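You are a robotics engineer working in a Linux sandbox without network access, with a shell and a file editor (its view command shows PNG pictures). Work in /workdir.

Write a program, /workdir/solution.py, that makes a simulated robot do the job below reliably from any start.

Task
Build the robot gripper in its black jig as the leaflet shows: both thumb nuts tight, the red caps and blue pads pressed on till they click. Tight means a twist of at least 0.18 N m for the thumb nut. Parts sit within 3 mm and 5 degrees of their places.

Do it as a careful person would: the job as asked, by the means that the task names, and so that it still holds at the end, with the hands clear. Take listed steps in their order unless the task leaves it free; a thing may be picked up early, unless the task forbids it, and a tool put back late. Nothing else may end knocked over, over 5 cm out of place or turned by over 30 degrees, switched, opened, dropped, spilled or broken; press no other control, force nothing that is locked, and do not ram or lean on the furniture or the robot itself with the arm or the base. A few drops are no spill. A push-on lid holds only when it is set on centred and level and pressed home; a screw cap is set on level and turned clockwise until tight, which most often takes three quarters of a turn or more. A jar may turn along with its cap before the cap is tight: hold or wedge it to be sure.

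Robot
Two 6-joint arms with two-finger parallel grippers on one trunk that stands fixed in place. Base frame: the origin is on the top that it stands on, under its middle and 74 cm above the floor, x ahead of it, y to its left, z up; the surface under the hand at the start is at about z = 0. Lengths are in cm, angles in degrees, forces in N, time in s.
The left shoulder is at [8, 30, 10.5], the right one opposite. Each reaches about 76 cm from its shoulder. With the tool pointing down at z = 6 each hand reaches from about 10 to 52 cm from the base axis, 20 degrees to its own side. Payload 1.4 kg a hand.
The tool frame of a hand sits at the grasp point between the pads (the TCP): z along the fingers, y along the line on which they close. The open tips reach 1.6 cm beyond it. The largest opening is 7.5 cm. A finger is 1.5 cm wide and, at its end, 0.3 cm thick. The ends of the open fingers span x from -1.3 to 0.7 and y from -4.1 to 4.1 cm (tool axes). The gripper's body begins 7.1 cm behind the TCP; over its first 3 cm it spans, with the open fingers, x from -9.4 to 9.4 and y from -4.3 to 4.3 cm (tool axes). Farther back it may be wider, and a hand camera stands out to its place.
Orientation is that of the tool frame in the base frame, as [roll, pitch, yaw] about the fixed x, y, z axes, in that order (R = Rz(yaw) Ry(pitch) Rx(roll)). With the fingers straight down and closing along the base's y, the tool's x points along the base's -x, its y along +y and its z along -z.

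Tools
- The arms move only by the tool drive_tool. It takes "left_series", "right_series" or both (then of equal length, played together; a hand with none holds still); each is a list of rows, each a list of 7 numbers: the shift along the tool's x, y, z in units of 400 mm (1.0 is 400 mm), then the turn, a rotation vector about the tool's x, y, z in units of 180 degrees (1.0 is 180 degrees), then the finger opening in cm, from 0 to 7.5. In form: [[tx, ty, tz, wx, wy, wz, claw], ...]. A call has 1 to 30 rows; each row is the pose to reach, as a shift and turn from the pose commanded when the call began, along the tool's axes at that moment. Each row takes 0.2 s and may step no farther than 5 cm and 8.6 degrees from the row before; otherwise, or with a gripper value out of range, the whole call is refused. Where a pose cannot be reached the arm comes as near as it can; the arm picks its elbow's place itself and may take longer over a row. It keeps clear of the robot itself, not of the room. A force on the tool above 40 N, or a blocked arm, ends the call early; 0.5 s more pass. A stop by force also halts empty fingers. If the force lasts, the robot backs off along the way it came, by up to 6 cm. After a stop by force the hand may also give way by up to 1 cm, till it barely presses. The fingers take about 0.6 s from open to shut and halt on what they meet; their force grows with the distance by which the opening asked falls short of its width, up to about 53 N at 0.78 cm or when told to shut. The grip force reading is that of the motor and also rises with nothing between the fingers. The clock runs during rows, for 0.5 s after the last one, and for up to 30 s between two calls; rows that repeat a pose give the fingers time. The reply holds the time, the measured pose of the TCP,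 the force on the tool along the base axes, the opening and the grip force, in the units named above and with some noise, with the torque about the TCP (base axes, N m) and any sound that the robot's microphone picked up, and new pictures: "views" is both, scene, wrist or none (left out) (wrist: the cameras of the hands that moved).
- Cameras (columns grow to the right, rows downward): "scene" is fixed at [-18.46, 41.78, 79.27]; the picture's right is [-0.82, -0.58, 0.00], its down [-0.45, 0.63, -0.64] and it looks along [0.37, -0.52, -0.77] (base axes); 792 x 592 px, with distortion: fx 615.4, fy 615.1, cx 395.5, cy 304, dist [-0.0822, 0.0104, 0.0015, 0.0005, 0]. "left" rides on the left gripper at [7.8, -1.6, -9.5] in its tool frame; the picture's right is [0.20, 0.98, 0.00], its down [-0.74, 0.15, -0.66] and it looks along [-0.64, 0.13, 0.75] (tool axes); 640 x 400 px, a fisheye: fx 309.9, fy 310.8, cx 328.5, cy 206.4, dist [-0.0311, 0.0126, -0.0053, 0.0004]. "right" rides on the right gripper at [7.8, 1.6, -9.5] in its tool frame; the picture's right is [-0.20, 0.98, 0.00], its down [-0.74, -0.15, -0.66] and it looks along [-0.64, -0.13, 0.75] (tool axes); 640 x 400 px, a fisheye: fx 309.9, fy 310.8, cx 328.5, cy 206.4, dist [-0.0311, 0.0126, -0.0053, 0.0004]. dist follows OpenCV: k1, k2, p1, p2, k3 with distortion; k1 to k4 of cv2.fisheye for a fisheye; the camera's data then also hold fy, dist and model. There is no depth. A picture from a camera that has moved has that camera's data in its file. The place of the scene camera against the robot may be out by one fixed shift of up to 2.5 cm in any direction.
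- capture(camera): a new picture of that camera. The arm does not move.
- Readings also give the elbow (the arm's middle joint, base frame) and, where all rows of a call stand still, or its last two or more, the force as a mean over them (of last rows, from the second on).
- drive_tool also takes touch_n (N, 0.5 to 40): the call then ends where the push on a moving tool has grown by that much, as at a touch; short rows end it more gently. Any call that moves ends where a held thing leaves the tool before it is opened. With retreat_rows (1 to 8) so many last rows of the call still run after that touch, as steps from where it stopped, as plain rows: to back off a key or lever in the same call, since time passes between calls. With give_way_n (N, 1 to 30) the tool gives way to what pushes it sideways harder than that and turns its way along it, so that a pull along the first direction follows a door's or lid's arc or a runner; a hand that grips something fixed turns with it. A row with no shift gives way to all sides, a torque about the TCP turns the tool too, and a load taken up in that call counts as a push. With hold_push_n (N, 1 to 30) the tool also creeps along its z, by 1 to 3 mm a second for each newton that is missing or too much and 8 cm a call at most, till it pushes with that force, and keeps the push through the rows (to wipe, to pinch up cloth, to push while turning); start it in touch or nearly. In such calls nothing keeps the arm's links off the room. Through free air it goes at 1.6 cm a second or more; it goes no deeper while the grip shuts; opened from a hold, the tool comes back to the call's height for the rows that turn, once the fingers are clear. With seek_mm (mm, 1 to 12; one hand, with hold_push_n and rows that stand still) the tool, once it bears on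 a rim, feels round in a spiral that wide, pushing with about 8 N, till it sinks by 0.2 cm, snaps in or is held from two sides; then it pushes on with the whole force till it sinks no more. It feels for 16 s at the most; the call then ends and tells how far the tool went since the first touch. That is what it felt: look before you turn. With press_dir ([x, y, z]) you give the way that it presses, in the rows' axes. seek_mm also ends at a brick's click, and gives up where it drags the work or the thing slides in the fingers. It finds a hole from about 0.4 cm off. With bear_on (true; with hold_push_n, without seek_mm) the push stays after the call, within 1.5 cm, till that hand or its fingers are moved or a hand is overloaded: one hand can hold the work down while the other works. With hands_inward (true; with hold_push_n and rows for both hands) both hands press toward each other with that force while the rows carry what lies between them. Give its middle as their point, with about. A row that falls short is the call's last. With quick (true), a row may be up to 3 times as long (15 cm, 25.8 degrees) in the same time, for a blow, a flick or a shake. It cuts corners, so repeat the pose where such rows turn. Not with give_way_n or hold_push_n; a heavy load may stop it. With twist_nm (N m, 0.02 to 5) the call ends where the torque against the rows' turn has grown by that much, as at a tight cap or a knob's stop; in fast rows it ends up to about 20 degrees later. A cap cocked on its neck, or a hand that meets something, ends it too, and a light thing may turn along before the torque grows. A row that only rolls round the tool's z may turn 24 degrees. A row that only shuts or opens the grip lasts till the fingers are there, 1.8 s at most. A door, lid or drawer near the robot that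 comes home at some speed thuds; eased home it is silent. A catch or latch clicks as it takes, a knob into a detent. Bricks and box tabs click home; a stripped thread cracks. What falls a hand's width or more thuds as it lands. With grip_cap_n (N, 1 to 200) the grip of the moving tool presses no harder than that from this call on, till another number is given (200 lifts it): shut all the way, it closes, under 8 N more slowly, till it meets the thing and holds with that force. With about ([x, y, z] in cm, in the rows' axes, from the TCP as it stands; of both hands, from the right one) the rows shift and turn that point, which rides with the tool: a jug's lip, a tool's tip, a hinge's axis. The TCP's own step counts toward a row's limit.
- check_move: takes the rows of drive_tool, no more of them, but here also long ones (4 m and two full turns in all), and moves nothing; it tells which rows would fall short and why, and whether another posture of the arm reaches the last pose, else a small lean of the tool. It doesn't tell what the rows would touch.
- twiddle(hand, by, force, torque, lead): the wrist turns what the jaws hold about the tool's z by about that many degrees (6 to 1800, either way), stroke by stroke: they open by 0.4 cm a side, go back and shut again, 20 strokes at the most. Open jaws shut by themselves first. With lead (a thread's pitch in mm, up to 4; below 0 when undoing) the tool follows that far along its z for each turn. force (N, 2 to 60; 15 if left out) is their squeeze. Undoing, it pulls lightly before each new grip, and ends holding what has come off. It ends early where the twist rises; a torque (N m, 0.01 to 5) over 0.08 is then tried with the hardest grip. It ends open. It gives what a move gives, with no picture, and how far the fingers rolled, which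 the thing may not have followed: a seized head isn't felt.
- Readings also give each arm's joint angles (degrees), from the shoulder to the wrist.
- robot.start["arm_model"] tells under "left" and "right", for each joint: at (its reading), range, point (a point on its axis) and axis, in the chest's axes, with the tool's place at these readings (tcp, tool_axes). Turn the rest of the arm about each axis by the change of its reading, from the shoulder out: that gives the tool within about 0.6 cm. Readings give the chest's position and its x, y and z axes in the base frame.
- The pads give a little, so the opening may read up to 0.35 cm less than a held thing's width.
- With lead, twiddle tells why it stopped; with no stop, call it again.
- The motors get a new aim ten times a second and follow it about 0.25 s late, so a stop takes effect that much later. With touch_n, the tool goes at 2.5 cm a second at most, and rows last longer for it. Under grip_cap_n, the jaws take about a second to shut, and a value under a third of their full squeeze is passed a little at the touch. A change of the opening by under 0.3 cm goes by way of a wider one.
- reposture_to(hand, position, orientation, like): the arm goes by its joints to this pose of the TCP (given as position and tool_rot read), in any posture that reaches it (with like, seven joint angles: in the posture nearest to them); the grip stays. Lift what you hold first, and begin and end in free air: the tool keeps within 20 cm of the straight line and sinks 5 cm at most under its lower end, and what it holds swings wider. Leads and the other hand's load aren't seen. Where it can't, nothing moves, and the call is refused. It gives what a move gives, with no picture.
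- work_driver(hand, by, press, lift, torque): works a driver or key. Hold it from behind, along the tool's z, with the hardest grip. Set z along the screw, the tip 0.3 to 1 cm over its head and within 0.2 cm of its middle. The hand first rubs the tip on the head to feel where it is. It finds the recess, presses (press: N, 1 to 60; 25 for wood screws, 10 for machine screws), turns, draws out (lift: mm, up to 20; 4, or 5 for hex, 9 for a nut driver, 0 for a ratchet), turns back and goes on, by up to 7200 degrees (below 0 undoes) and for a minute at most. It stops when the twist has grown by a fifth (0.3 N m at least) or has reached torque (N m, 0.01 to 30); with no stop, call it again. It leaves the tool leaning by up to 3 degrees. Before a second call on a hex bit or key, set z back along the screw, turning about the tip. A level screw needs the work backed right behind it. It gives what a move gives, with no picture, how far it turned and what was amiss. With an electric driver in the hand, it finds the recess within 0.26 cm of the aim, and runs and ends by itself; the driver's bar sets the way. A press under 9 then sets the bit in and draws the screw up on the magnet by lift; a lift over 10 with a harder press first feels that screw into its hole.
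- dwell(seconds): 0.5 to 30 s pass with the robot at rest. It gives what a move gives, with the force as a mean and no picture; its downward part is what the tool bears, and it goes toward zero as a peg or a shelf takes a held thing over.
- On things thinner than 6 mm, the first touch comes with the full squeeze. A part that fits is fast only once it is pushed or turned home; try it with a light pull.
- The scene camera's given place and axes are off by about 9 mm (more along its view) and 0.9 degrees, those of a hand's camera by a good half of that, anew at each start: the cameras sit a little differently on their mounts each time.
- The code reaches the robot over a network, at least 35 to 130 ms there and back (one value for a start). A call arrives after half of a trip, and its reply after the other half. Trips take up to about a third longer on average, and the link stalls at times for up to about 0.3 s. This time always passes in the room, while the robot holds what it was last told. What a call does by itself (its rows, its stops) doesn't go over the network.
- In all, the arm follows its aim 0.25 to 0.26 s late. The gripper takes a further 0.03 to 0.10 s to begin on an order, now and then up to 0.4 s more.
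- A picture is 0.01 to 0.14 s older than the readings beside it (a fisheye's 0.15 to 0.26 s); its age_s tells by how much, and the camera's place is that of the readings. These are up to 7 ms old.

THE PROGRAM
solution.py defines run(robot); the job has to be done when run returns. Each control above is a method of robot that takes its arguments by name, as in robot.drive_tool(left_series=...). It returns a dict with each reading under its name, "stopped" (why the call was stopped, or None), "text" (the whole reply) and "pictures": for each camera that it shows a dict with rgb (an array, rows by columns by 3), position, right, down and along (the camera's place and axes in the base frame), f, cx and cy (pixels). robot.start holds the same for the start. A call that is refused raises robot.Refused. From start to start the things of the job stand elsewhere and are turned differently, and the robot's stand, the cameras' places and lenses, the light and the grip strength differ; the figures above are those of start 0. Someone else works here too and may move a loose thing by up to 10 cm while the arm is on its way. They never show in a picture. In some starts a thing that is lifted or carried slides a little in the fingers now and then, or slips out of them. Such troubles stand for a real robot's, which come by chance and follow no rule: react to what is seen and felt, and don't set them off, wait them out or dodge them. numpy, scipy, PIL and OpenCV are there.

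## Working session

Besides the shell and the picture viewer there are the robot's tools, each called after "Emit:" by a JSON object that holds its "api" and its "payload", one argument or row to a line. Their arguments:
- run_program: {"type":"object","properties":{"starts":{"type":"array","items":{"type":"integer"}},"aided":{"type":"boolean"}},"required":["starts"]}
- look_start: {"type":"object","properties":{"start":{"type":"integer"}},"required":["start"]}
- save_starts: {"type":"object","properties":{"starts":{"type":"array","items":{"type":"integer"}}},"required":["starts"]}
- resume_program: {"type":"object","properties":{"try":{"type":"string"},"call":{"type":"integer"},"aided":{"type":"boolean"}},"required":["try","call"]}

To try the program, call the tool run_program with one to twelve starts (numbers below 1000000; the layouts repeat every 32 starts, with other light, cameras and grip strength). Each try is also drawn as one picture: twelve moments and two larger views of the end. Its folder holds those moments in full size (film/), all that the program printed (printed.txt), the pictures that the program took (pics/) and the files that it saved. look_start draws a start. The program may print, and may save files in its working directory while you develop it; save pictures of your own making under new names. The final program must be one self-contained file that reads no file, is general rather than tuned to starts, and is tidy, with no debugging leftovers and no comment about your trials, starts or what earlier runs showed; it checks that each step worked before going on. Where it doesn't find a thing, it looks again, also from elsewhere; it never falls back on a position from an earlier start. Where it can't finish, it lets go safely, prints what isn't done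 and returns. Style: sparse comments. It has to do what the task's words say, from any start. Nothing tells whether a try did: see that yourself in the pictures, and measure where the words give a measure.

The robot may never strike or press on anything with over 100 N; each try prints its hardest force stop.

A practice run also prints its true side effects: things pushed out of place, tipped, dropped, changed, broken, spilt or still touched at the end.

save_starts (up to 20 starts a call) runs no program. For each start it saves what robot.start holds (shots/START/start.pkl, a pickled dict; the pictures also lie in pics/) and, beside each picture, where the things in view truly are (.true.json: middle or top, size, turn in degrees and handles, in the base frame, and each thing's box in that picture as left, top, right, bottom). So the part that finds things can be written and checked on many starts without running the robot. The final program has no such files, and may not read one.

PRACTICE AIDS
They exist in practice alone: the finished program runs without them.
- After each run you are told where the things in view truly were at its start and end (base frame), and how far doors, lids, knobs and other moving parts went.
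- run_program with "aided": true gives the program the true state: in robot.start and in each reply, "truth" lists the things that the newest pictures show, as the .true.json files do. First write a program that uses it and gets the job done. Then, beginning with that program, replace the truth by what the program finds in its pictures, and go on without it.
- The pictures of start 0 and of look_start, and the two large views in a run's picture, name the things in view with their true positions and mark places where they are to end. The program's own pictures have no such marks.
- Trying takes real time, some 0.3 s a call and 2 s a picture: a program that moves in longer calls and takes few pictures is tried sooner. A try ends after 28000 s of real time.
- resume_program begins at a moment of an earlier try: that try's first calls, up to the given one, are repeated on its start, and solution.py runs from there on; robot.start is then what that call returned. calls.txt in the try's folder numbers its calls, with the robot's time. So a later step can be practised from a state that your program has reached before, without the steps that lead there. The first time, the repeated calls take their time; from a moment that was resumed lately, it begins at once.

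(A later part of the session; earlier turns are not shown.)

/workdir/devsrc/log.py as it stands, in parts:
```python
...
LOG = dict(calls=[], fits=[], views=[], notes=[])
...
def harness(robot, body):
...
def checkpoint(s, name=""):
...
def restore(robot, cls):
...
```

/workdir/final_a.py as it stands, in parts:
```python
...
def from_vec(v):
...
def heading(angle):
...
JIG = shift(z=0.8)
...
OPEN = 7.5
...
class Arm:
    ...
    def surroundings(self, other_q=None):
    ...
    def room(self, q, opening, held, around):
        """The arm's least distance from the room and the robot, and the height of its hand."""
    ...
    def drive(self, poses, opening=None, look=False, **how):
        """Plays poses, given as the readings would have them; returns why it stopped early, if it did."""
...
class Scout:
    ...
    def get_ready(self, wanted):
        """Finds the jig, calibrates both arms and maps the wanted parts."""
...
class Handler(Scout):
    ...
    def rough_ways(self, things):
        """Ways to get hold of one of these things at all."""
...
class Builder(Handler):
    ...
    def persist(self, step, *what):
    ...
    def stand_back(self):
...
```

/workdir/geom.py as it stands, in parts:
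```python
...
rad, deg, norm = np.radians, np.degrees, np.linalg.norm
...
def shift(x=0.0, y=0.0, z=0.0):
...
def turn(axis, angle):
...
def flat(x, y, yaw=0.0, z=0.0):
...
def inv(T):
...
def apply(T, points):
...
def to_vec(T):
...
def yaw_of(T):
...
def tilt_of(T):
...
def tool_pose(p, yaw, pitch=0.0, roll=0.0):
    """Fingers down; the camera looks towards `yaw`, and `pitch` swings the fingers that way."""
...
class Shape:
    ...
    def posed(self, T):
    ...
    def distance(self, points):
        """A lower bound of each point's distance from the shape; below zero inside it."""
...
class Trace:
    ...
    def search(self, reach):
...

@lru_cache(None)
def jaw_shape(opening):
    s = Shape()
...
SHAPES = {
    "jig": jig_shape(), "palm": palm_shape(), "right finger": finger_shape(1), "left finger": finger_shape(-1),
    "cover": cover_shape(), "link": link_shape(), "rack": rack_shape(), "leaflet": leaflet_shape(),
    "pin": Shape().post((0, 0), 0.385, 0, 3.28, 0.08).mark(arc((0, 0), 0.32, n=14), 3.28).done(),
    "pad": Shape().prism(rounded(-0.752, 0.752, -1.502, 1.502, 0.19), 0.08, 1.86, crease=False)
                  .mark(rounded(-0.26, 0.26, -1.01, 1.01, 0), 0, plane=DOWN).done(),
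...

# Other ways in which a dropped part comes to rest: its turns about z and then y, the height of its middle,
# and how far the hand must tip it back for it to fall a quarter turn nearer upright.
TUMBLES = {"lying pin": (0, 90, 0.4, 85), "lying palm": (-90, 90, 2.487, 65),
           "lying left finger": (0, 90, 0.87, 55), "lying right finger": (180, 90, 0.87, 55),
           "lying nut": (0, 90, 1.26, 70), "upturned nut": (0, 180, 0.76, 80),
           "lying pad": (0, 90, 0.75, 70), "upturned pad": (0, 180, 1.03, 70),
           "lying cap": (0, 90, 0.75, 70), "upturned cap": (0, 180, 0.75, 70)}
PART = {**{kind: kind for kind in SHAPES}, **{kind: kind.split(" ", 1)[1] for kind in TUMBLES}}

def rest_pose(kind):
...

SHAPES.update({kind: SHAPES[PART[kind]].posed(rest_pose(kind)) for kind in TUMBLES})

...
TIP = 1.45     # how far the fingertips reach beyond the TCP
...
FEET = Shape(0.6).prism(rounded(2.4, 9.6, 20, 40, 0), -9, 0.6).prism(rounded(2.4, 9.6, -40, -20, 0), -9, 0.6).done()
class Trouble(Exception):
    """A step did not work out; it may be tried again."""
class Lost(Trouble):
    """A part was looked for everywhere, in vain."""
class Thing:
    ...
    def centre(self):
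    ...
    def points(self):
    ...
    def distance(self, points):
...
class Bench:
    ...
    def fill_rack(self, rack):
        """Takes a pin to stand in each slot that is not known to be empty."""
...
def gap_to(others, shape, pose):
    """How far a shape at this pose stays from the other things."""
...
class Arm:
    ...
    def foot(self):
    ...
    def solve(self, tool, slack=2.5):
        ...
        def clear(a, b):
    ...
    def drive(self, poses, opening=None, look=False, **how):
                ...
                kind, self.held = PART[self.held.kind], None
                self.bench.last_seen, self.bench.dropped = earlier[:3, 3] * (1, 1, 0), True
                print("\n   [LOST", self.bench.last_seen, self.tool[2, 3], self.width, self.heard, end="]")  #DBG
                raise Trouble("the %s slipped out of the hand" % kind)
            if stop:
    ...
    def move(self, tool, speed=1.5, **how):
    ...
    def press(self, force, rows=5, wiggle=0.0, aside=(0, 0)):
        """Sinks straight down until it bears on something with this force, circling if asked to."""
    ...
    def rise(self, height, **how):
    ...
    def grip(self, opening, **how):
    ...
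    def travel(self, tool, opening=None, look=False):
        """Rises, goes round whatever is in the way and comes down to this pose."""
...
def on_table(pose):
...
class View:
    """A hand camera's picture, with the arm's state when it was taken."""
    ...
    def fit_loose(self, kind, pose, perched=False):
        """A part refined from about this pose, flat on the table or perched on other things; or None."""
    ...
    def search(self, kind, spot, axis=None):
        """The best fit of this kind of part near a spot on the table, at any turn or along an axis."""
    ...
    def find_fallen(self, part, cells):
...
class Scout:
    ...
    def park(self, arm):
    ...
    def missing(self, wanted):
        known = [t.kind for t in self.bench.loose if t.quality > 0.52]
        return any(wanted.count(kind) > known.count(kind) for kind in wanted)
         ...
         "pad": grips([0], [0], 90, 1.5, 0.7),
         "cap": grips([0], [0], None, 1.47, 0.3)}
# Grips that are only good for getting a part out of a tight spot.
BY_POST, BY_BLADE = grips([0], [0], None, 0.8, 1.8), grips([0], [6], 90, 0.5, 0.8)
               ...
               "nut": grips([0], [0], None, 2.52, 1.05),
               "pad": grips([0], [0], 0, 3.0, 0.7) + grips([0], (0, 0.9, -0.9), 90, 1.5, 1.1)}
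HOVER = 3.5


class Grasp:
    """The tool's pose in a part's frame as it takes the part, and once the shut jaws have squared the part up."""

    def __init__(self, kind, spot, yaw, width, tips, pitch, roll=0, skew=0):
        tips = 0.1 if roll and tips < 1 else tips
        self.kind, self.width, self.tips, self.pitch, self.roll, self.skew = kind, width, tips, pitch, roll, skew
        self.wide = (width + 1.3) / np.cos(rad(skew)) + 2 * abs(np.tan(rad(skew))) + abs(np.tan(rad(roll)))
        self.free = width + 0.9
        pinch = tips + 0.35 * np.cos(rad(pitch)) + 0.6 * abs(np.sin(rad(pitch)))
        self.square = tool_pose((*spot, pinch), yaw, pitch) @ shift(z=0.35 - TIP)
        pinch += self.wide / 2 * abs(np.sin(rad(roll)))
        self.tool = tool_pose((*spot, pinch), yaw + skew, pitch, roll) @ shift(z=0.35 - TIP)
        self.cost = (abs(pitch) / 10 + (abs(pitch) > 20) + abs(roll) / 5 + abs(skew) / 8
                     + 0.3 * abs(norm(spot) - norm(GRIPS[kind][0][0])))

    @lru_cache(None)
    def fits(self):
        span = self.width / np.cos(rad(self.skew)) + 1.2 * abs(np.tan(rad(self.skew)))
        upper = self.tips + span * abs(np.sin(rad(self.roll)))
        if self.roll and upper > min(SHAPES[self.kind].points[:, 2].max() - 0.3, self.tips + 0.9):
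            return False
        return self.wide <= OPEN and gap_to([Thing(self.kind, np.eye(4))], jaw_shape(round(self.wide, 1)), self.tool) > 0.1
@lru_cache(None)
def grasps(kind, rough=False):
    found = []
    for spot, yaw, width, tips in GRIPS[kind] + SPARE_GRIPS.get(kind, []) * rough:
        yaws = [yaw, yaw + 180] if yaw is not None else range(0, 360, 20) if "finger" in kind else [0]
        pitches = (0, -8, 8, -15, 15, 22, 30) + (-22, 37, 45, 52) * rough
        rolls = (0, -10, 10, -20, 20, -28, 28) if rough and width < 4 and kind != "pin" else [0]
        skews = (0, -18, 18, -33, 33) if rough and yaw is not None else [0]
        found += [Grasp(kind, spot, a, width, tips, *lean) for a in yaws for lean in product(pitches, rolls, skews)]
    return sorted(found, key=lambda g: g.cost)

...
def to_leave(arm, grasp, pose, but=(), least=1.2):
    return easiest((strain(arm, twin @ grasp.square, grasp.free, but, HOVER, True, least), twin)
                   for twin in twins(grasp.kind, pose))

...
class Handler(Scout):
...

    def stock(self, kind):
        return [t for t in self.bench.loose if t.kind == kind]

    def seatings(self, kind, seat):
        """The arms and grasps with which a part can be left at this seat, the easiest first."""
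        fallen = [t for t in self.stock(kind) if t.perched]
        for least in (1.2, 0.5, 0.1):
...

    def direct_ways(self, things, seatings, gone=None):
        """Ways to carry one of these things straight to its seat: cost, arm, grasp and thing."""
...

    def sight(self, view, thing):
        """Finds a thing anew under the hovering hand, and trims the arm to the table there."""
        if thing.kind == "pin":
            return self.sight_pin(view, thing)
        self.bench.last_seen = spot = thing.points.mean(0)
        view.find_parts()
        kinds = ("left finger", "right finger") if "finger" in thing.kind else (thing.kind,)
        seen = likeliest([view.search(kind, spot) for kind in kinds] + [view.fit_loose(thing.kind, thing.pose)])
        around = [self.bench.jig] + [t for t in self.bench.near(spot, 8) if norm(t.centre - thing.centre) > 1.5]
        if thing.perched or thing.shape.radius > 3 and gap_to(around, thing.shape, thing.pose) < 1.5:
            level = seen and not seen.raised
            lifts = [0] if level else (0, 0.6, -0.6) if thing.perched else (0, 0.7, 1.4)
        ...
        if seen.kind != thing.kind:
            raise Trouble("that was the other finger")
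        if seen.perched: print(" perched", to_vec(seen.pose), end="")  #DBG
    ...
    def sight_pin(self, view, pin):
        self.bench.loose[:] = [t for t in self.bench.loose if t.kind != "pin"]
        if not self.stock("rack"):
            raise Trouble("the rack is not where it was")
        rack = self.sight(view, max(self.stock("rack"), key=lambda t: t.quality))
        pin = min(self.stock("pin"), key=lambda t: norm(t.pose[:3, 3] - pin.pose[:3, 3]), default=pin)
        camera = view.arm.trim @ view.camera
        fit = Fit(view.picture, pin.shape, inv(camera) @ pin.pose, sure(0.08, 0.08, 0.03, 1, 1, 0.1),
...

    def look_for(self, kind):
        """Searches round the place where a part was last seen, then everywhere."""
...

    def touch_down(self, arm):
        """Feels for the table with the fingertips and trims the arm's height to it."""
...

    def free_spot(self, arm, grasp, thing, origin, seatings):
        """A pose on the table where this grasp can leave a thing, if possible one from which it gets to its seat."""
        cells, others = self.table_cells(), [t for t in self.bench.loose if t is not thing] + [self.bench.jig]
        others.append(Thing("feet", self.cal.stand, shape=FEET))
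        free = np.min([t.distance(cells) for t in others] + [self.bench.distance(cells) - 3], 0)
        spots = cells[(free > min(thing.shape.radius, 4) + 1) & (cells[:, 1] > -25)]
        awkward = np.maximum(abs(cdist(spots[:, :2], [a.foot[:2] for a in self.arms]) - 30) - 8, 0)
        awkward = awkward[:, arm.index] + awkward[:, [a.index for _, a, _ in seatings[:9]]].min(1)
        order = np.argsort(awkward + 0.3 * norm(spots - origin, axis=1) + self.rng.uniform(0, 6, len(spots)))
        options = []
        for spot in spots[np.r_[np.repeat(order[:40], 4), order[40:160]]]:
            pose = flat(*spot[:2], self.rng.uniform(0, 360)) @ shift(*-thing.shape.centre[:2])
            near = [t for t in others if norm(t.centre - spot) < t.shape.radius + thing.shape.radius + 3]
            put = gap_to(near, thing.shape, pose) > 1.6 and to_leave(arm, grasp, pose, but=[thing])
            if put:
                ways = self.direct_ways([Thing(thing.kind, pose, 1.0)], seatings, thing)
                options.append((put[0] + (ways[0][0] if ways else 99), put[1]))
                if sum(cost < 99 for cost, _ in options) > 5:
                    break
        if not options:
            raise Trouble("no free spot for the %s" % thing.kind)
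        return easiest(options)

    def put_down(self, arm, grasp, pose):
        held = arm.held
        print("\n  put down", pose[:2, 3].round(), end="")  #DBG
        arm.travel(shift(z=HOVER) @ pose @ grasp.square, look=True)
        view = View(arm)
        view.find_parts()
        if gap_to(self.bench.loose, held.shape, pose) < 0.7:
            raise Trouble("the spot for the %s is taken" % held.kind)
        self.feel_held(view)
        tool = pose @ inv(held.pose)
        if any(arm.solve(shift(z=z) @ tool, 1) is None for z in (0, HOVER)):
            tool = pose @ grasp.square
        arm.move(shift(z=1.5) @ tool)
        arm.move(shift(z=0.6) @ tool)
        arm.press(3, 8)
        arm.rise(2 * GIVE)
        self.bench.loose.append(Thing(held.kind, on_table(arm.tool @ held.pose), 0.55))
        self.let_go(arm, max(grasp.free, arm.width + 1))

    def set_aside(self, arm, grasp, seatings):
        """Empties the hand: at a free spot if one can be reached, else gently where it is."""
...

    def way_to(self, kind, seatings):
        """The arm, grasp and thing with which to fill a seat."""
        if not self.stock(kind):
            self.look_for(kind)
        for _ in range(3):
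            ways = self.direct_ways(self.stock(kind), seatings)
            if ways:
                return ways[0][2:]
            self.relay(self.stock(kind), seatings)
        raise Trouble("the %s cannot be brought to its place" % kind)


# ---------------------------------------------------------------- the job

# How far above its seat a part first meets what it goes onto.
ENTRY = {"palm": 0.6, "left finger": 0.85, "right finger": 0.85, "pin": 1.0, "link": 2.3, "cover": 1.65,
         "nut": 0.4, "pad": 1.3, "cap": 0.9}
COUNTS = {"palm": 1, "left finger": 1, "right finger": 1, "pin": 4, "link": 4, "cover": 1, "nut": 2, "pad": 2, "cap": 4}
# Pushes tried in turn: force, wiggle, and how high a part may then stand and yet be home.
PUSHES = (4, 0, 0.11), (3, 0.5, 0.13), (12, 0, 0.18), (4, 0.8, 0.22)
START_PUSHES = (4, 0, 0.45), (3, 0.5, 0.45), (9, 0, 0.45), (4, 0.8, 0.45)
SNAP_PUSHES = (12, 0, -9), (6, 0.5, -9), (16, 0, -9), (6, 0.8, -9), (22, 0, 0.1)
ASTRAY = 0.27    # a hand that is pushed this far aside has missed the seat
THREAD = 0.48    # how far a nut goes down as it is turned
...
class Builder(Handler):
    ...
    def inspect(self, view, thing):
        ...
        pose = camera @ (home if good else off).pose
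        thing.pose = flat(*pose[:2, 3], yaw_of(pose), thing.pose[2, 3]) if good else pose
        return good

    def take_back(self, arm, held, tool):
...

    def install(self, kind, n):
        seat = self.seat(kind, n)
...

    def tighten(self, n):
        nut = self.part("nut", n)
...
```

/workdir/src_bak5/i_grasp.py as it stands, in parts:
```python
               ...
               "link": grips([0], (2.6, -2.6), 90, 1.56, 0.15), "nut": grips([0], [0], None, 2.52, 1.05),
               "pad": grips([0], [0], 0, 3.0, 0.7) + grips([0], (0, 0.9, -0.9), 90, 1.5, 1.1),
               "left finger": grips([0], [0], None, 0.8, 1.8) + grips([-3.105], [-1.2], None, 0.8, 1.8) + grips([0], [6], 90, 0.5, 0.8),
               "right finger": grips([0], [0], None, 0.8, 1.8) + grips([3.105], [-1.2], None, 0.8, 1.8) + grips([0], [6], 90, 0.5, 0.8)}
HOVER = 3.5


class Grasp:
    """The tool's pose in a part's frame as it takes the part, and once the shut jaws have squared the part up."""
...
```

View /workdir/v/c.png

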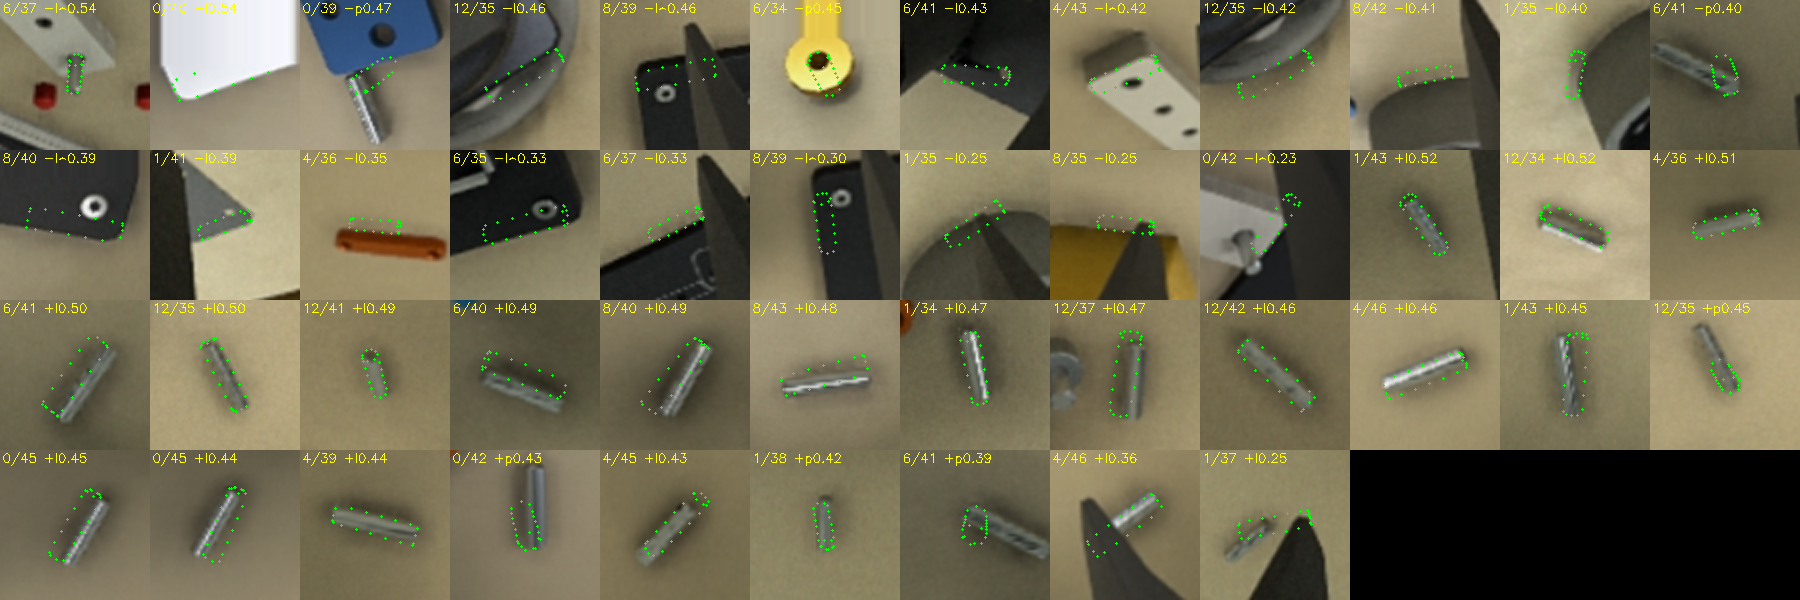

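```bash
cd /workdir && python - <<'EOF'
from sub import *
# --- models
between('d_models.py','# Other ways in which a dropped part','PART = {',
'''# Other ways in which a dropped part comes to rest: its turns about z and then y, the height of its middle,
# and how far the hand must tip it back for it to fall a quarter turn nearer upright.
TUMBLES = {"upturned nut": (0, 180, 0.76, 80), "lying nut": (0, 90, 1.26, 70),
           "upturned pad": (0, 180, 1.03, 70), "lying pad": (0, 90, 0.75, 70),
           "upturned cap": (0, 180, 0.75, 70), "lying cap": (0, 90, 0.75, 70),
           "lying left finger": (0, 90, 0.87, 60), "lying right finger": (180, 90, 0.87, 60),
           "lying palm": (-90, 90, 2.487, 65), "lying pin": (0, 90, 0.4, 88)}
''')
between('d_models.py','SHAPES.update({kind',None,
'''def tipped(kind):
    """The kind that a tumbled part becomes when tipped back, and its pose in that one's frame as it is let go."""
    result = kind.replace("upturned", "lying") if "upturned" in kind else PART[kind]
    pose = rest_pose(result) @ inv(rest_pose(kind))
    pose = pose @ shift(*SHAPES[kind].centre) @ turn(1, 90 - TUMBLES[kind][3]) @ shift(*-SHAPES[kind].centre)
    return result, shift(z=-apply(pose, SHAPES[kind].points)[:, 2].min()) @ pose


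SHAPES.update({kind: SHAPES[PART[kind]].posed(rest_pose(kind)) for kind in TUMBLES})
''')
# --- grasps
sub('i_grasp.py','''         "cap": grips([0], [0], None, 1.47, 0.3)}
''','''         "cap": grips([0], [0], None, 1.47, 0.3),
         "upturned nut": grips([0], [0], None, 2.52, 0.1),
         "lying nut": grips([0.28], [0], 0, 2.52, 0.6),
         "upturned pad": grips([0], [0], 0, 3.0, 0.35),
         "lying pad": grips([0], [0], 0, 3.0, 0.15),
         "upturned cap": grips([0], [0], None, 1.47, 0.15),
         "lying cap": grips([0], [0], 0, 1.47, 0.1),
         "lying left finger": grips([0.9], [-1.2], 0, 0.8, 3.3),
         "lying right finger": grips([0.9], [1.2], 0, 0.8, 3.3),
         "lying palm": grips([1.3], (2.92, -2.92), 0, 0.6, 3.2),
         "lying pin": grips([1.0], [0], 0, 0.8, 0.05)}
''')
sub('i_grasp.py','''               "pad": grips([0], [0], 0, 3.0, 0.7) + grips([0], (0, 0.9, -0.9), 90, 1.5, 1.1)}
''','''               "pad": grips([0], [0], 0, 3.0, 0.7) + grips([0], (0, 0.9, -0.9), 90, 1.5, 1.1),
               "upturned pad": grips([0], [0], 90, 1.5, 0.7),
               "lying pad": grips([0], [0], 90, 1.8, 0.4),
               "lying cap": grips([0], [0], 90, 1.2, 0.3),
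               "lying nut": grips([0], [0], 90, 1.48, 0.9),
               "lying pin": grips((0, -1.0), [0], 0, 0.8, 0.05)}
''')
between('i_grasp.py','class Grasp:','    @lru_cache(None)\n    def fits',
'''class Grasp:
    """The tool's pose in a part's frame as it takes the part, and once the shut jaws have squared the part up.

    The part is left as the kind `result`, with the pose `tilt` in that one's frame.
    """

    def __init__(self, kind, spot, yaw, width, tips, pitch, roll=0, skew=0, tipping=False):
        tips = 0.1 if roll and tips < 1 else tips
        self.kind, self.width, self.tips, self.pitch, self.roll, self.skew = kind, width, tips, pitch, roll, skew
        self.wide = (width + 1.3) / np.cos(rad(skew)) + 2 * abs(np.tan(rad(skew))) + abs(np.tan(rad(roll)))
        self.free = width + 0.9
        pinch = tips + 0.35 * np.cos(rad(pitch)) + 0.6 * abs(np.sin(rad(pitch)))
        self.square = tool_pose((*spot, pinch), yaw, pitch) @ shift(z=0.35 - TIP)
        pinch += self.wide / 2 * abs(np.sin(rad(roll)))
        self.tool = tool_pose((*spot, pinch), yaw + skew, pitch, roll) @ shift(z=0.35 - TIP)
        self.result, self.tilt = tipped(kind) if tipping else (kind, np.eye(4))
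        self.leave = self.tilt @ self.square
        self.cost = (abs(pitch) / 10 + (abs(pitch) > 20) + abs(roll) / 5 + abs(skew) / 8
                     + 0.3 * abs(norm(spot) - norm(GRIPS[kind][0][0])))

''')
sub('i_grasp.py','''def grasps(kind, rough=False):
    found = []
''','''def grasps(kind, rough=False):
    """Grasps that take a part on to its seat or nearer upright; the rough ones only move it over the table."""
    if kind in TUMBLES and not rough:
        half = TUMBLES[kind][3] / 2
        leans = [(0, more - half) for more in (15, 10, 5, 0)] + [(180, more + half) for more in (0, 5, 10)]
        return [Grasp(kind, spot, yaw, width, tips, pitch, tipping=True)
                for spot, _, width, tips in GRIPS[kind] for yaw, pitch in leans]
    found = []
''')
sub('i_grasp.py','''range(0, 360, 20) if "finger" in kind else [0]''','''range(0, 360, 20) if "finger" in kind else [0]''')
sub('i_grasp.py','''    return easiest((strain(arm, twin @ grasp.square, grasp.free, but, HOVER, True, least), twin)
                   for twin in twins(grasp.kind, pose))''','''    return easiest((strain(arm, twin @ grasp.leave, grasp.free, but, HOVER, True, least), twin)
                   for twin in twins(grasp.result, pose))''')
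EOF
cat src/[a-y]_*.py > geom.py
cat > t_tip.py <<'EOF'
from rp import *
s=ck('027_start0',0); s.bench.loose[:]=[]; rng=np.random.default_rng(0)
cells=s.table_cells(); cells=cells[(s.bench.jig.distance(cells)>4)&(cells[:,1]>-25)&(s.bench.distance(cells)>4)]
poses=[flat(*cells[rng.integers(len(cells))][:2],rng.uniform(0,360)) for _ in range(60)]
for kind in TUMBLES:
    print(kind,SHAPES[kind].points.min(0),SHAPES[kind].points.max(0),tipped(kind)[0], 'rough',sum(g.fits() for g in grasps(kind,True)[:200]))
    for g in grasps(kind)[:7]:
        tips=apply(g.leave,[(x,0,TIP) for x in(-.6,.6)])[:,2].min()
        tk=[np.mean([any(to_take(a,g,P,(),l) for a in s.arms) for P in poses[:30]]) for l in (1.2,)]
        lv=[np.mean([any(to_leave(a,g,P,(),l) for a in s.arms) for P in poses[:30]]) for l in (1.2,.8)]
        print('   p%d->%.0f fits %s tips %.2f take %.2f leave %.2f %.2f'%(g.pitch,tilt_of(g.leave),g.fits(),tips,*tk,*lv))
EOF
time python t_tip.py
```

```text
upturned nut [-1.26 -1.26  0.02] [1.26 1.26 1.5 ] lying nut rough 55
   p-25->55 fits True tips 0.66 take 0.87 leave 0.00 0.00
   p-30->50 fits True tips 0.67 take 0.93 leave 0.00 0.00
   p-35->45 fits True tips 0.69 take 0.93 leave 0.40 0.50
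   p-40->40 fits True tips 0.71 take 0.00 leave 0.43 0.47
   p40->40 fits True tips 0.71 take 0.90 leave 0.00 0.17
   p45->35 fits True tips 0.74 take 0.93 leave 0.13 0.17
   p50->30 fits True tips 0.77 take 0.00 leave 0.30 0.30
lying nut [-0.74 -1.26  0.  ] [0.74 1.26 2.52] nut rough 200
   p-20->50 fits True tips 0.47 take 0.27 leave 0.00 0.00
   p-25->45 fits True tips 0.50 take 0.27 leave 0.90 0.93
   p-30->40 fits True tips 0.52 take 0.23 leave 0.93 0.97
   p-35->35 fits True tips 0.56 take 0.20 leave 0.77 0.87
   p35->35 fits True tips 0.56 take 0.33 leave 0.90 0.93
   p40->30 fits True tips 0.59 take 0.33 leave 0.90 0.93
   p45->25 fits True tips 0.63 take 0.30 leave 0.83 0.90
upturned pad [-0.75 -1.5   0.14] [0.75 1.5  1.92] lying pad rough 188
   p-20->50 fits True tips 0.28 take 0.47 leave 0.00 0.00
   p-25->45 fits True tips 0.30 take 0.47 leave 0.40 0.50
   p-30->40 fits True tips 0.33 take 0.33 leave 0.40 0.47
   p-35->35 fits True tips 0.36 take 0.33 leave 0.40 0.40
   p35->35 fits True tips 0.36 take 0.60 leave 0.13 0.17
   p40->30 fits True tips 0.40 take 0.63 leave 0.30 0.30
   p45->25 fits True tips 0.44 take 0.57 leave 0.33 0.33
lying pad [-0.89 -1.5  -0.  ] [0.89 1.5  1.5 ] pad rough 188
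   p-20->50 fits True tips 0.39 take 0.27 leave 0.00 0.00
   p-25->45 fits True tips 0.41 take 0.27 leave 0.63 0.80
   p-30->40 fits True tips 0.44 take 0.23 leave 0.63 0.77
   p-35->35 fits True tips 0.47 take 0.20 leave 0.63 0.67
   p35->35 fits True tips 0.47 take 0.33 leave 0.37 0.37
   p40->30 fits True tips 0.51 take 0.33 leave 0.47 0.50
   p45->25 fits True tips 0.55 take 0.23 leave 0.47 0.50
upturned cap [-0.74 -0.73  0.18] [0.73 0.73 1.32] lying cap rough 77
   p-20->50 fits True tips 0.18 take 0.83 leave 0.00 0.00
   p-25->45 fits True tips 0.20 take 0.83 leave 0.37 0.47
   p-30->40 fits True tips 0.23 take 0.90 leave 0.40 0.43
   p-35->35 fits True tips 0.27 take 0.90 leave 0.40 0.40
   p35->35 fits True tips 0.27 take 0.77 leave 0.10 0.17
   p40->30 fits True tips 0.30 take 0.90 leave 0.23 0.30
   p45->25 fits True tips 0.34 take 0.90 leave 0.30 0.33
lying cap [-0.57 -0.73  0.02] [0.57 0.73 1.49] cap rough 200
   p-20->50 fits True tips 0.06 take 0.30 leave 0.00 0.00
   p-25->45 fits True tips 0.09 take 0.27 leave 0.90 0.90
   p-30->40 fits True tips 0.12 take 0.23 leave 0.93 0.93
   p-35->35 fits True tips 0.15 take 0.20 leave 0.77 0.83
   p35->35 fits True tips 0.15 take 0.33 leave 0.90 0.90
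   p40->30 fits True tips 0.19 take 0.40 leave 0.90 0.90
   p45->25 fits True tips 0.22 take 0.30 leave 0.83 0.87
lying left finger [-1.62 -2.09 -0.02] [1.62 7.6  4.87] left finger rough 179
   p-15->45 fits True tips 3.42 take 0.30 leave 0.40 0.43
   p-20->40 fits True tips 3.46 take 0.30 leave 0.43 0.47
   p-25->35 fits True tips 3.50 take 0.27 leave 0.47 0.47
   p-30->30 fits True tips 3.54 take 0.23 leave 0.43 0.43
   p30->30 fits True tips 3.54 take 0.43 leave 0.27 0.27
   p35->25 fits True tips 3.59 take 0.40 leave 0.27 0.27
   p40->20 fits True tips 3.64 take 0.40 leave 0.27 0.27
lying right finger [-1.62 -7.6  -0.02] [1.62 2.09 4.87] right finger rough 179
   p-15->45 fits True tips 3.42 take 0.20 leave 0.40 0.43
   p-20->40 fits True tips 3.46 take 0.30 leave 0.40 0.43
   p-25->35 fits True tips 3.50 take 0.27 leave 0.47 0.47
   p-30->30 fits True tips 3.54 take 0.20 leave 0.47 0.47
   p30->30 fits True tips 3.54 take 0.40 leave 0.23 0.23
   p35->25 fits True tips 3.59 take 0.37 leave 0.27 0.27
   p40->20 fits True tips 3.64 take 0.40 leave 0.30 0.30
lying palm [-2.   -5.79 -0.  ] [2.   5.79 5.79] palm rough 60
   p-17->48 fits True tips 3.88 take 0.20 leave 0.57 0.57
   p-22->43 fits True tips 3.91 take 0.23 leave 0.53 0.57
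   p-27->38 fits True tips 3.95 take 0.23 leave 0.57 0.57
   p-32->32 fits True tips 3.99 take 0.20 leave 0.57 0.57
   p32->32 fits True tips 3.99 take 0.37 leave 0.47 0.50
   p37->28 fits True tips 4.03 take 0.33 leave 0.40 0.43
   p42->23 fits True tips 4.07 take 0.33 leave 0.43 0.43
lying pin [-1.64 -0.39  0.01] [1.64 0.39 0.79] pin rough 200
   p-29->59 fits True tips 1.97 take 0.37 leave 0.00 0.00
   p-34->54 fits True tips 1.97 take 0.37 leave 0.00 0.90
   p-39->49 fits True tips 1.98 take 0.00 leave 0.90 0.90
   p-44->44 fits True tips 1.99 take 0.00 leave 0.90 0.90
   p44->44 fits True tips 1.99 take 0.60 leave 0.90 0.90
   p49->39 fits True tips 2.01 take 0.00 leave 0.90 0.90
   p54->34 fits True tips 2.04 take 0.00 leave 0.90 0.90
real	0m42.057s
user	0m42.170s
sys	0m0.068s
```

```bash
cd /workdir && python - <<'EOF'
from sub import *
sub('i_grasp.py','''        half = TUMBLES[kind][3] / 2
        leans = [(0, more - half) for more in (15, 10, 5, 0)] + [(180, more + half) for more in (0, 5, 10)]
        return [Grasp(kind, spot, yaw, width, tips, pitch, tipping=True)
                for spot, _, width, tips in GRIPS[kind] for yaw, pitch in leans]
''','''        leans = (0, 45 - TUMBLES[kind][3]), (0, 38 - TUMBLES[kind][3]), (180, 45)
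        return [Grasp(kind, spot, yaw, width, tips, pitch, tipping=True)
                for yaw, pitch in leans for spot, _, width, tips in GRIPS[kind]]
''')
sub('h_scout.py','''known = [t.kind for t in self.bench.loose if t.quality > 0.52]''','''known = [PART[t.kind] for t in self.bench.loose if t.quality > 0.52]''')
J='j_handle.py'
sub(J,'''    def stock(self, kind):
        return [t for t in self.bench.loose if t.kind == kind]
''','''    def stock(self, kind):
        return [t for t in self.bench.loose if t.kind == kind]

    def any_way_up(self, part):
        return [t for t in self.bench.loose if PART[t.kind] == part]
''')
sub(J,'''fallen = [t for t in self.stock(kind) if t.perched]''','''fallen = [t for t in self.any_way_up(kind) if t.perched]''')
sub(J,'''    def direct_ways(self''','''    def onward(self, kind, seatings):
        """The arms and grasps for a part's next step: to its seat, or nearer upright if it has tumbled."""
        return [(grasp.cost, arm, grasp) for grasp in grasps(kind) for arm in self.arms] if kind in TUMBLES else seatings

    def direct_ways(self''')
between(J,'    def sight(self, view, thing):','        around = [self.bench.jig] + [t for t',
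'''    def sight(self, view, thing):
        """Finds a thing anew under the hovering hand, and trims the arm to the table there."""
        if thing.racked:
            return self.sight_pin(view, thing)
        self.bench.last_seen = spot = thing.points.mean(0)
        view.find_parts()
        parts = ("left finger", "right finger") if "finger" in thing.kind else (PART[thing.kind],)
        kinds = sorted({thing.kind}.union(*map(self.bench.kinds_of, parts)))
        fits = filter(None, [view.search(kind, spot) for kind in kinds] + [view.fit_loose(thing.kind, thing.pose)])
        seen = max(fits, key=lambda t: t.quality + 0.06 * (t.kind == thing.kind and len(kinds) > len(parts)), default=None)
''')
sub(J,'''            raise Trouble("that was the other finger")''','''            raise Trouble("that is no %s but a %s" % (thing.kind, seen.kind))''')
sub(J,'''        self.bench.loose[:] = [t for t in self.bench.loose if t.kind != "pin"]
''','''        self.bench.loose[:] = [t for t in self.bench.loose if not t.racked]
''')
sub(J,'''        pin = min(self.stock("pin"), key=lambda t: norm(t.pose[:3, 3] - pin.pose[:3, 3]), default=pin)
''','''        pins = [t for t in self.bench.loose if t.racked]
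        pin = min(pins, key=lambda t: norm(t.pose[:3, 3] - pin.pose[:3, 3]), default=pin)
''')
between(J,'    def look_for(self, kind):','    def touch_down',
'''    def look_for(self, part, count):
        """Searches round the place where a part was last seen, then everywhere, until so many are known."""
        spot, wanted = self.bench.last_seen, [part] * count
        cells = np.vstack([self.table_cells(), [(x, y, 5.5) for x, y in product(range(-9, 10, 3), repeat=2)]])
        for reach in (13, 200):
            near = cells[norm((cells - spot)[:, :2], axis=1) < reach]
            weights = np.ones(len(near))
            for arm in sorted(self.arms, key=lambda a: norm(a.foot - spot) + 15 * a.resting):
                if self.missing(wanted):
                    self.park(arm.other)
                    for view in self.survey(arm, near, weights, wanted):
                        if self.missing(wanted):
                            view.find_fallen(part, near)
            if len(self.any_way_up(part)) >= count:
                return
        self.bench.upset.add(part)
        self.bench.emptied.clear()
        for rack in self.stock("rack") * (part == "pin"):
            self.bench.fill_rack(rack)
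        raise Lost("no %s is to be found" % part)

''')
sub(J,'''        if thing.kind == "pin":
            self.bench.emptied''','''        if thing.racked:
            self.bench.emptied''')
between(J,'    def free_spot(self','    def set_aside',
'''    def free_spot(self, arm, grasp, thing, origin, seatings):
        """A pose on the table where this grasp can leave a thing, if possible one from which it gets on."""
        cells, others = self.table_cells(), [t for t in self.bench.loose if t is not thing] + [self.bench.jig]
        others.append(Thing("feet", self.cal.stand, shape=FEET))
        shape, onward = SHAPES[grasp.result], self.onward(grasp.result, seatings)
        free = np.min([t.distance(cells) for t in others] + [self.bench.distance(cells) - 3], 0)
        spots = cells[(free > min(shape.radius, 4) + 1) & (cells[:, 1] > -25)]
        awkward = np.maximum(abs(cdist(spots[:, :2], [a.foot[:2] for a in self.arms]) - 30) - 8, 0)
        awkward = awkward[:, arm.index] + awkward[:, [a.index for _, a, _ in onward[:9]]].min(1)
        order = np.argsort(awkward + 0.3 * norm(spots - origin, axis=1) + self.rng.uniform(0, 6, len(spots)))
        options = []
        for spot in spots[np.r_[np.repeat(order[:40], 4), order[40:160]]]:
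            pose = flat(*spot[:2], self.rng.uniform(0, 360)) @ shift(*-shape.centre[:2])
            near = [t for t in others if norm(t.centre - spot) < t.shape.radius + shape.radius + 3]
            put = gap_to(near, shape, pose) > 1.6 and to_leave(arm, grasp, pose, but=[thing])
            if put:
                ways = self.direct_ways([Thing(grasp.result, pose, 1.0)], onward, thing)
                options.append((put[0] + (ways[0][0] if ways else 99), put[1]))
                if sum(cost < 99 for cost, _ in options) > 5:
                    break
        if not options:
            raise Trouble("no free spot for the %s" % thing.kind)
        return easiest(options)

    def put_down(self, arm, grasp, pose):
        held = arm.held
        print("\\n  put down", grasp.result, pose[:2, 3].round(), end="")  #DBG
        arm.travel(shift(z=HOVER) @ pose @ grasp.leave, look=True)
        view = View(arm)
        view.find_parts()
        if gap_to(self.bench.loose, SHAPES[grasp.result], pose) < 0.7:
            raise Trouble("the spot for the %s is taken" % held.kind)
        self.feel_held(view)
        tool = pose @ grasp.tilt @ inv(held.pose)
        if any(arm.solve(shift(z=z) @ tool, 1) is None for z in (0, HOVER)):
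            tool = pose @ grasp.leave
        arm.move(shift(z=1.5) @ tool)
        arm.move(shift(z=0.6) @ tool)
        arm.press(3, 8)
        arm.rise(2 * GIVE)
        print(" left", to_vec(inv(pose @ grasp.tilt) @ arm.tool @ held.pose), end="")  #DBG
        self.bench.loose.append(Thing(grasp.result, on_table(arm.tool @ held.pose @ inv(grasp.tilt)), 0.55))
        self.let_go(arm, max(grasp.free, arm.width + 1))

''')
between(J,'    def way_to(self',None,
'''    def way_to(self, kind, seatings):
        """The arm, grasp and thing for the next step with a part of this kind; a fallen one goes first."""
        for _ in range(3):
            things = [t for t in self.stock(kind) if t.perched] or self.stock(kind)
            ways = self.direct_ways(things, self.onward(kind, seatings))
            if ways:
                return ways[0][2:]
            self.relay(things, seatings)
        raise Trouble("the %s cannot be brought to its place" % kind)

    def gather(self, part, count, seatings):
        """Finds a part that has fallen or is not known, and stands it up if it has tumbled."""
        dropped, self.bench.dropped = self.bench.dropped, False
        if dropped or not self.any_way_up(part):
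            self.look_for(part, count if dropped else 1)
        for kind in TUMBLES:
            if PART[kind] == part and self.stock(kind):
                arm, grasp, thing = self.way_to(kind, seatings)
                try:
                    self.pick(arm, grasp, thing)
                finally:
                    self.set_aside(arm, grasp, seatings)
''')
sub('f_arms.py','''                self.bench.last_seen, self.bench.dropped = earlier[:3, 3] * (1, 1, 0), True
''','''                self.bench.last_seen, self.bench.dropped = earlier[:3, 3] * (1, 1, 0), True
                self.bench.upset.add(kind)
''')
K='k_build.py'
sub(K,'''        thing.pose = flat(*pose[:2, 3], yaw_of(pose), thing.pose[2, 3]) if good else pose
''','''        thing.pose = flat(*pose[:2, 3], yaw_of(pose), thing.pose[2, 3]) if good else pose
        thing.quality = max(home.support, off.support)
''')
between(K,'    def install(self','    def tighten',
'''    def deliver(self, arm, grasp, seat):
        """Inserts the held part. One that slips out over its seat may have dropped onto it, and counts for now."""
        held = arm.held
        try:
            return self.insert(arm, grasp, seat)
        except Trouble:
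            if arm.held or norm((arm.tool @ held.pose - seat)[:2, 3]) > 4:
                raise
            return twin_of(to_leave(arm, grasp, seat, (), 0.05)) @ inv(held.pose)

    def install(self, kind, n):
        seat = self.seat(kind, n)
        self.gather(kind, COUNTS[kind] - n, self.seatings(kind, seat))
        seatings = self.seatings(kind, seat)
        arm, grasp, thing = self.way_to(kind, seatings)
        try:
            self.pick(arm, grasp, thing)
            for attempt in range(3):
                held, thing = arm.held, Thing(kind, seat)
                tool, arm.held = self.deliver(arm, grasp, seat), None
                arm.grip(grasp.free)
                arm.move(shift(z=HOVER) @ tool, look=True)
                home = self.inspect(View(arm), thing) or "snap" in arm.heard
                if self.bench.dropped and thing.quality < 0.6:
                    raise Trouble("the %s fell beside its place" % kind)
                if (home or attempt == 2) and not self.bench.dropped:
                    thing.pose = thing.pose if abs(thing.pose[2, 3] - seat[2, 3]) < 1e-6 else seat
                    return self.bench.built.append(thing)
                pinch = apply(inv(seat) @ tool, PINCH[:3, 3])
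                self.take_back(arm, held, shift(*apply(thing.pose, pinch) - apply(seat, pinch)) @ tool)
                self.bench.dropped = False
            raise Trouble("the %s keeps slipping" % kind)
        except Trouble:
            self.set_aside(arm, grasp, seatings)
            raise

''')
EOF
cat src/[a-y]_*.py > geom.py; python -c "import geom"; grep -n "find_perched" -r src *.py | grep -v "^final\|^solution\|geom_old" | head; cat dry.py | head -60
```

```text
dry.py:27:    def find_perched(s,*a): pass
t_per.py:7:    view=r.view(sc,k); view.find_perched('left finger',cells)
t_per3.py:15:            sc.bench.loose[:]=[]; sc.cal.adopt(r.log['views'][k][3]); view=r.view(sc,k); view.find_perched(kind,cells)
# planning dry run on stored maps: perfect arm, perfect sight
import os; os.environ['OPENBLAS_NUM_THREADS']='1'
from t_why import *
import geom, io, contextlib, traceback
geom.checkpoint=lambda *a:None
class Rob:
    class Refused(Exception): pass
    def __init__(s,b):
        s.b=b; s.rows=s.calls=s.pics=0; s.state={'stopped':None,'text':'','time':0}
        for a in b.arms: s.set(a.name,a.reading,a.width)
        s.start=s.state; s.next_width=None
    def set(s,h,T,w): s.state={**s.state,h+'_position':list(T[:3,3]),h+'_tool_rot':list(Rotation.from_matrix(T[:3,:3]).as_euler('xyz',degrees=True)),h+'_grip_width':w,h+'_torque':[0,0,.4],'stopped':None}
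    def drive_tool(s,views=None,**kw):
        s.calls+=1; s.pics+=views=='wrist'
        for h in ('left','right'):
            if h+'_series' in kw:
                R=np.array(kw[h+'_series']);s.rows+=len(R);P=[np.eye(4)]+[from_vec(r[:6]*(40,40,40,180,180,180)) for r in R]
                d=np.array([to_vec(inv(a)@b) for a,b in zip(P,P[1:])]);assert norm(d[:,:3],axis=1).max()<5 and norm(d[:,3:],axis=1).max()<8.6,d
                T=read_pose(s.state,h)@P[-1]
                if 'hold_push_n' in kw: T=T@shift(*np.array(kw['press_dir'])*s.sink)
                s.set(h,T,R[-1,6] or s.next_width)
        if 'twist_nm' in kw: return {**s.state,'stopped':'twist'}
        return s.state
class V:
    def __init__(s,arm): s.arm=arm
    def find_parts(s): pass
    def find_perched(s,*a): pass
geom.View=V
class Dry(Builder):
    def sight(s,view,thing): return thing
    def feel_held(s,view,m=0): s.robot.sink=0; return 0
    def sight_jig(s,view,o=()): pass
    def inspect(s,view,thing): return True
    def take_hold(s,arm,grasp,thing,tool): s.robot.next_width=grasp.width; s.robot.sink=.45; super().take_hold(arm,grasp,thing,tool)
    def put_down(s,*a): s.relays+=1; super().put_down(*a)
    def push_home(s,arm,tool):
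        s.robot.sink=arm.tool[2,3]-tool[2,3]; arm.press(4); return True
    def tighten(s,n):
        nut=s.part('nut',n); hands=[NutHand(a,nut) for a in s.arms]; s.spans+=[[int(h.first-h.last) for h in hands]]
        hand=max(hands,key=lambda h:min(h.first-h.last,150)-40*h.arm.resting); arm=hand.arm
        s.park(arm.other); arm.travel(hand.at(hand.first-30,1.4),hand.WIDE); s.robot.next_width=2.5; hand.screw_down(); arm.rise(2.5)
if __name__=='__main__':
  for n in map(int,sys.argv[1:]):
    s=load(n); s.__class__=Dry; s.tried=Counter(); s.robot=Rob(s); s.relays=0; s.spans=[]
    for a in s.arms: a.robot=s.robot; a.heard=''
    steps=leaflet_steps(); t=time.process_time(); f=io.StringIO()
    try:
        with contextlib.redirect_stdout(f): s.build(steps); s.stand_back()
    except Exception: print(traceback.format_exc()[-600:])
    txt=f.getvalue(); open('v/dry%d.txt'%n,'w').write(txt)
    print(n,'left',steps[:1],'relays',s.relays,'spans',s.spans,'calls',s.robot.calls,'rows',s.robot.rows,'cpu %.0f'%(time.process_time()-t),[l.split('TROUBLE')[1][:50] for l in txt.splitlines() if 'TROUBLE' in l][:4],flush=True)
```

```bash
cd /workdir && python - <<'EOF'
from sub import *
sub('j_handle.py','''            things = [t for t in self.stock(kind) if t.perched] or self.stock(kind)
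''','''            things = [t for t in self.stock(kind) if t.perched] or self.stock(kind)
            if self.bench.dropped or not things:
                raise Trouble("the %s has to be looked for" % kind)
''')
EOF
sed -i 's/def find_perched/def find_fallen/' dry.py
cat > exp/e16.py <<'EOF'
# drop small parts on the table, find them and stand them up
WANTED=["palm","left finger","right finger","rack","cover"]+["link"]*4+["nut","pad"]*2+["cap"]*4
SEATS={"pin":JIG@shift(1.6,-4.1,.35),"cap":JIG@shift(3.7,1.7,2.4),"pad":JIG@shift(3.7,7.7,.6),"nut":JIG@shift(2.9,-7,3.7)}
def truth(s,kind,label):
    name={'pin':'pivot pin','pad':'finger pad','cap':'pin cap','nut':'thumb nut','palm':'gripper palm','left finger':'left gripper finger','right finger':'right gripper finger'}[kind]
    for c in LOG["calls"][::-1]:
        if c[3].get("truth"): print("\n  TRUTH",label,[t.get('tilt') for t in c[3]["truth"] if t["name"]==name],end=""); return
def fall(s,kind,r):
    things=s.stock(kind); ways=[w for w in s.rough_ways(things) if w[3].cost<4]
    if not ways: return
    _,_,arm,grasp,thing=ways[0]
    s.pick(arm,grasp,thing)
    cells=s.table_cells(); others=s.bench.loose+[s.bench.jig]
    free=np.min([t.distance(cells) for t in others]+[s.bench.distance(cells)-3],0)
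    spots=cells[(free>2.5)&(cells[:,1]>-22)&(norm(cells,axis=1)<30)]
    lean=r.uniform(25,50)
    for _ in range(600):
        p=spots[r.integers(len(spots))]; a=r.uniform(0,360)
        P=shift(*p[:2])@from_vec(np.r_[0,0,0,lean*heading(a),0])@turn(2,r.uniform(0,360))
        P[2,3]=r.uniform(4,7)-apply(P,arm.held.shape.points)[:,2].min()
        T=P@inv(arm.held.pose); q=arm.solve(T,4)
        if q is not None and (np.array(arm.room(q,OPEN,arm.held,arm.surroundings()))>(2,3.5)).all(): break
    else: T=shift(z=2)@arm.tool; P=T@arm.held.pose
    arm.travel(T); arm.held=None
    d=heading(r.uniform(0,360))*r.uniform(0,1.5)
    arm.drive([shift(*d*k,0)@arm.reading for k in (1,2,3)],min(OPEN,grasp.width+2))
    s.bench.last_seen=np.r_[P[:2,3]+r.normal(size=2)*3,0]; s.bench.dropped=True; s.bench.upset.add(kind)
    print("\n  DROP",kind,to_vec(P),s.robot.n,end=""); return True
def stand(s,kind):
    seatings=s.seatings(kind,SEATS[kind])
    s.gather(kind,COUNTS[kind],seatings)
    if s.bench.dropped: raise Trouble("dropped again")
    if len(s.stock(kind))<COUNTS[kind]: s.bench.dropped=True; raise Trouble("short")
    t=[t for t in s.stock(kind) if not t.racked and t.quality==.55]
    if t:
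        ways=s.rough_ways(t); _,_,arm,grasp,thing=ways[0]
        try: s.pick(arm,grasp,thing); truth(s,kind,"held")
        finally: s.set_aside(arm,grasp,seatings)
        for t in s.stock(kind): t.quality=max(t.quality,.56)
def body(robot):
    s=restore(robot,Builder)
    if s is None:
        s=Builder(robot);s.get_ready(WANTED);s.r2=np.random.default_rng(int(abs(s.cal.stand[0,3])*1000));s.todo=["pin","cap","pad","nut","pin","cap"];checkpoint(s)
    res=[]
    while s.todo:
        k=s.todo.pop(0); s.bench.failed.clear(); n=robot.n
        try:
            if fall(s,k,s.r2):
                s.persist(stand,s,k); res.append("%s:%d"%(k,robot.n-n))
        except Trouble as t:
            print(" GAVE UP",t,end=""); res.append(k+":FAIL"); s.bench.dropped=False; s.todo=[x for x in s.todo if x!=k]
            for a in s.arms:
                if a.held: a.held=None; a.grip(5)
        checkpoint(s)
    s.stand_back()
    return " ".join(res)
def run(robot): harness(robot,body)
EOF
./mk.sh exp/e16.py
```

```text
(no output)
```

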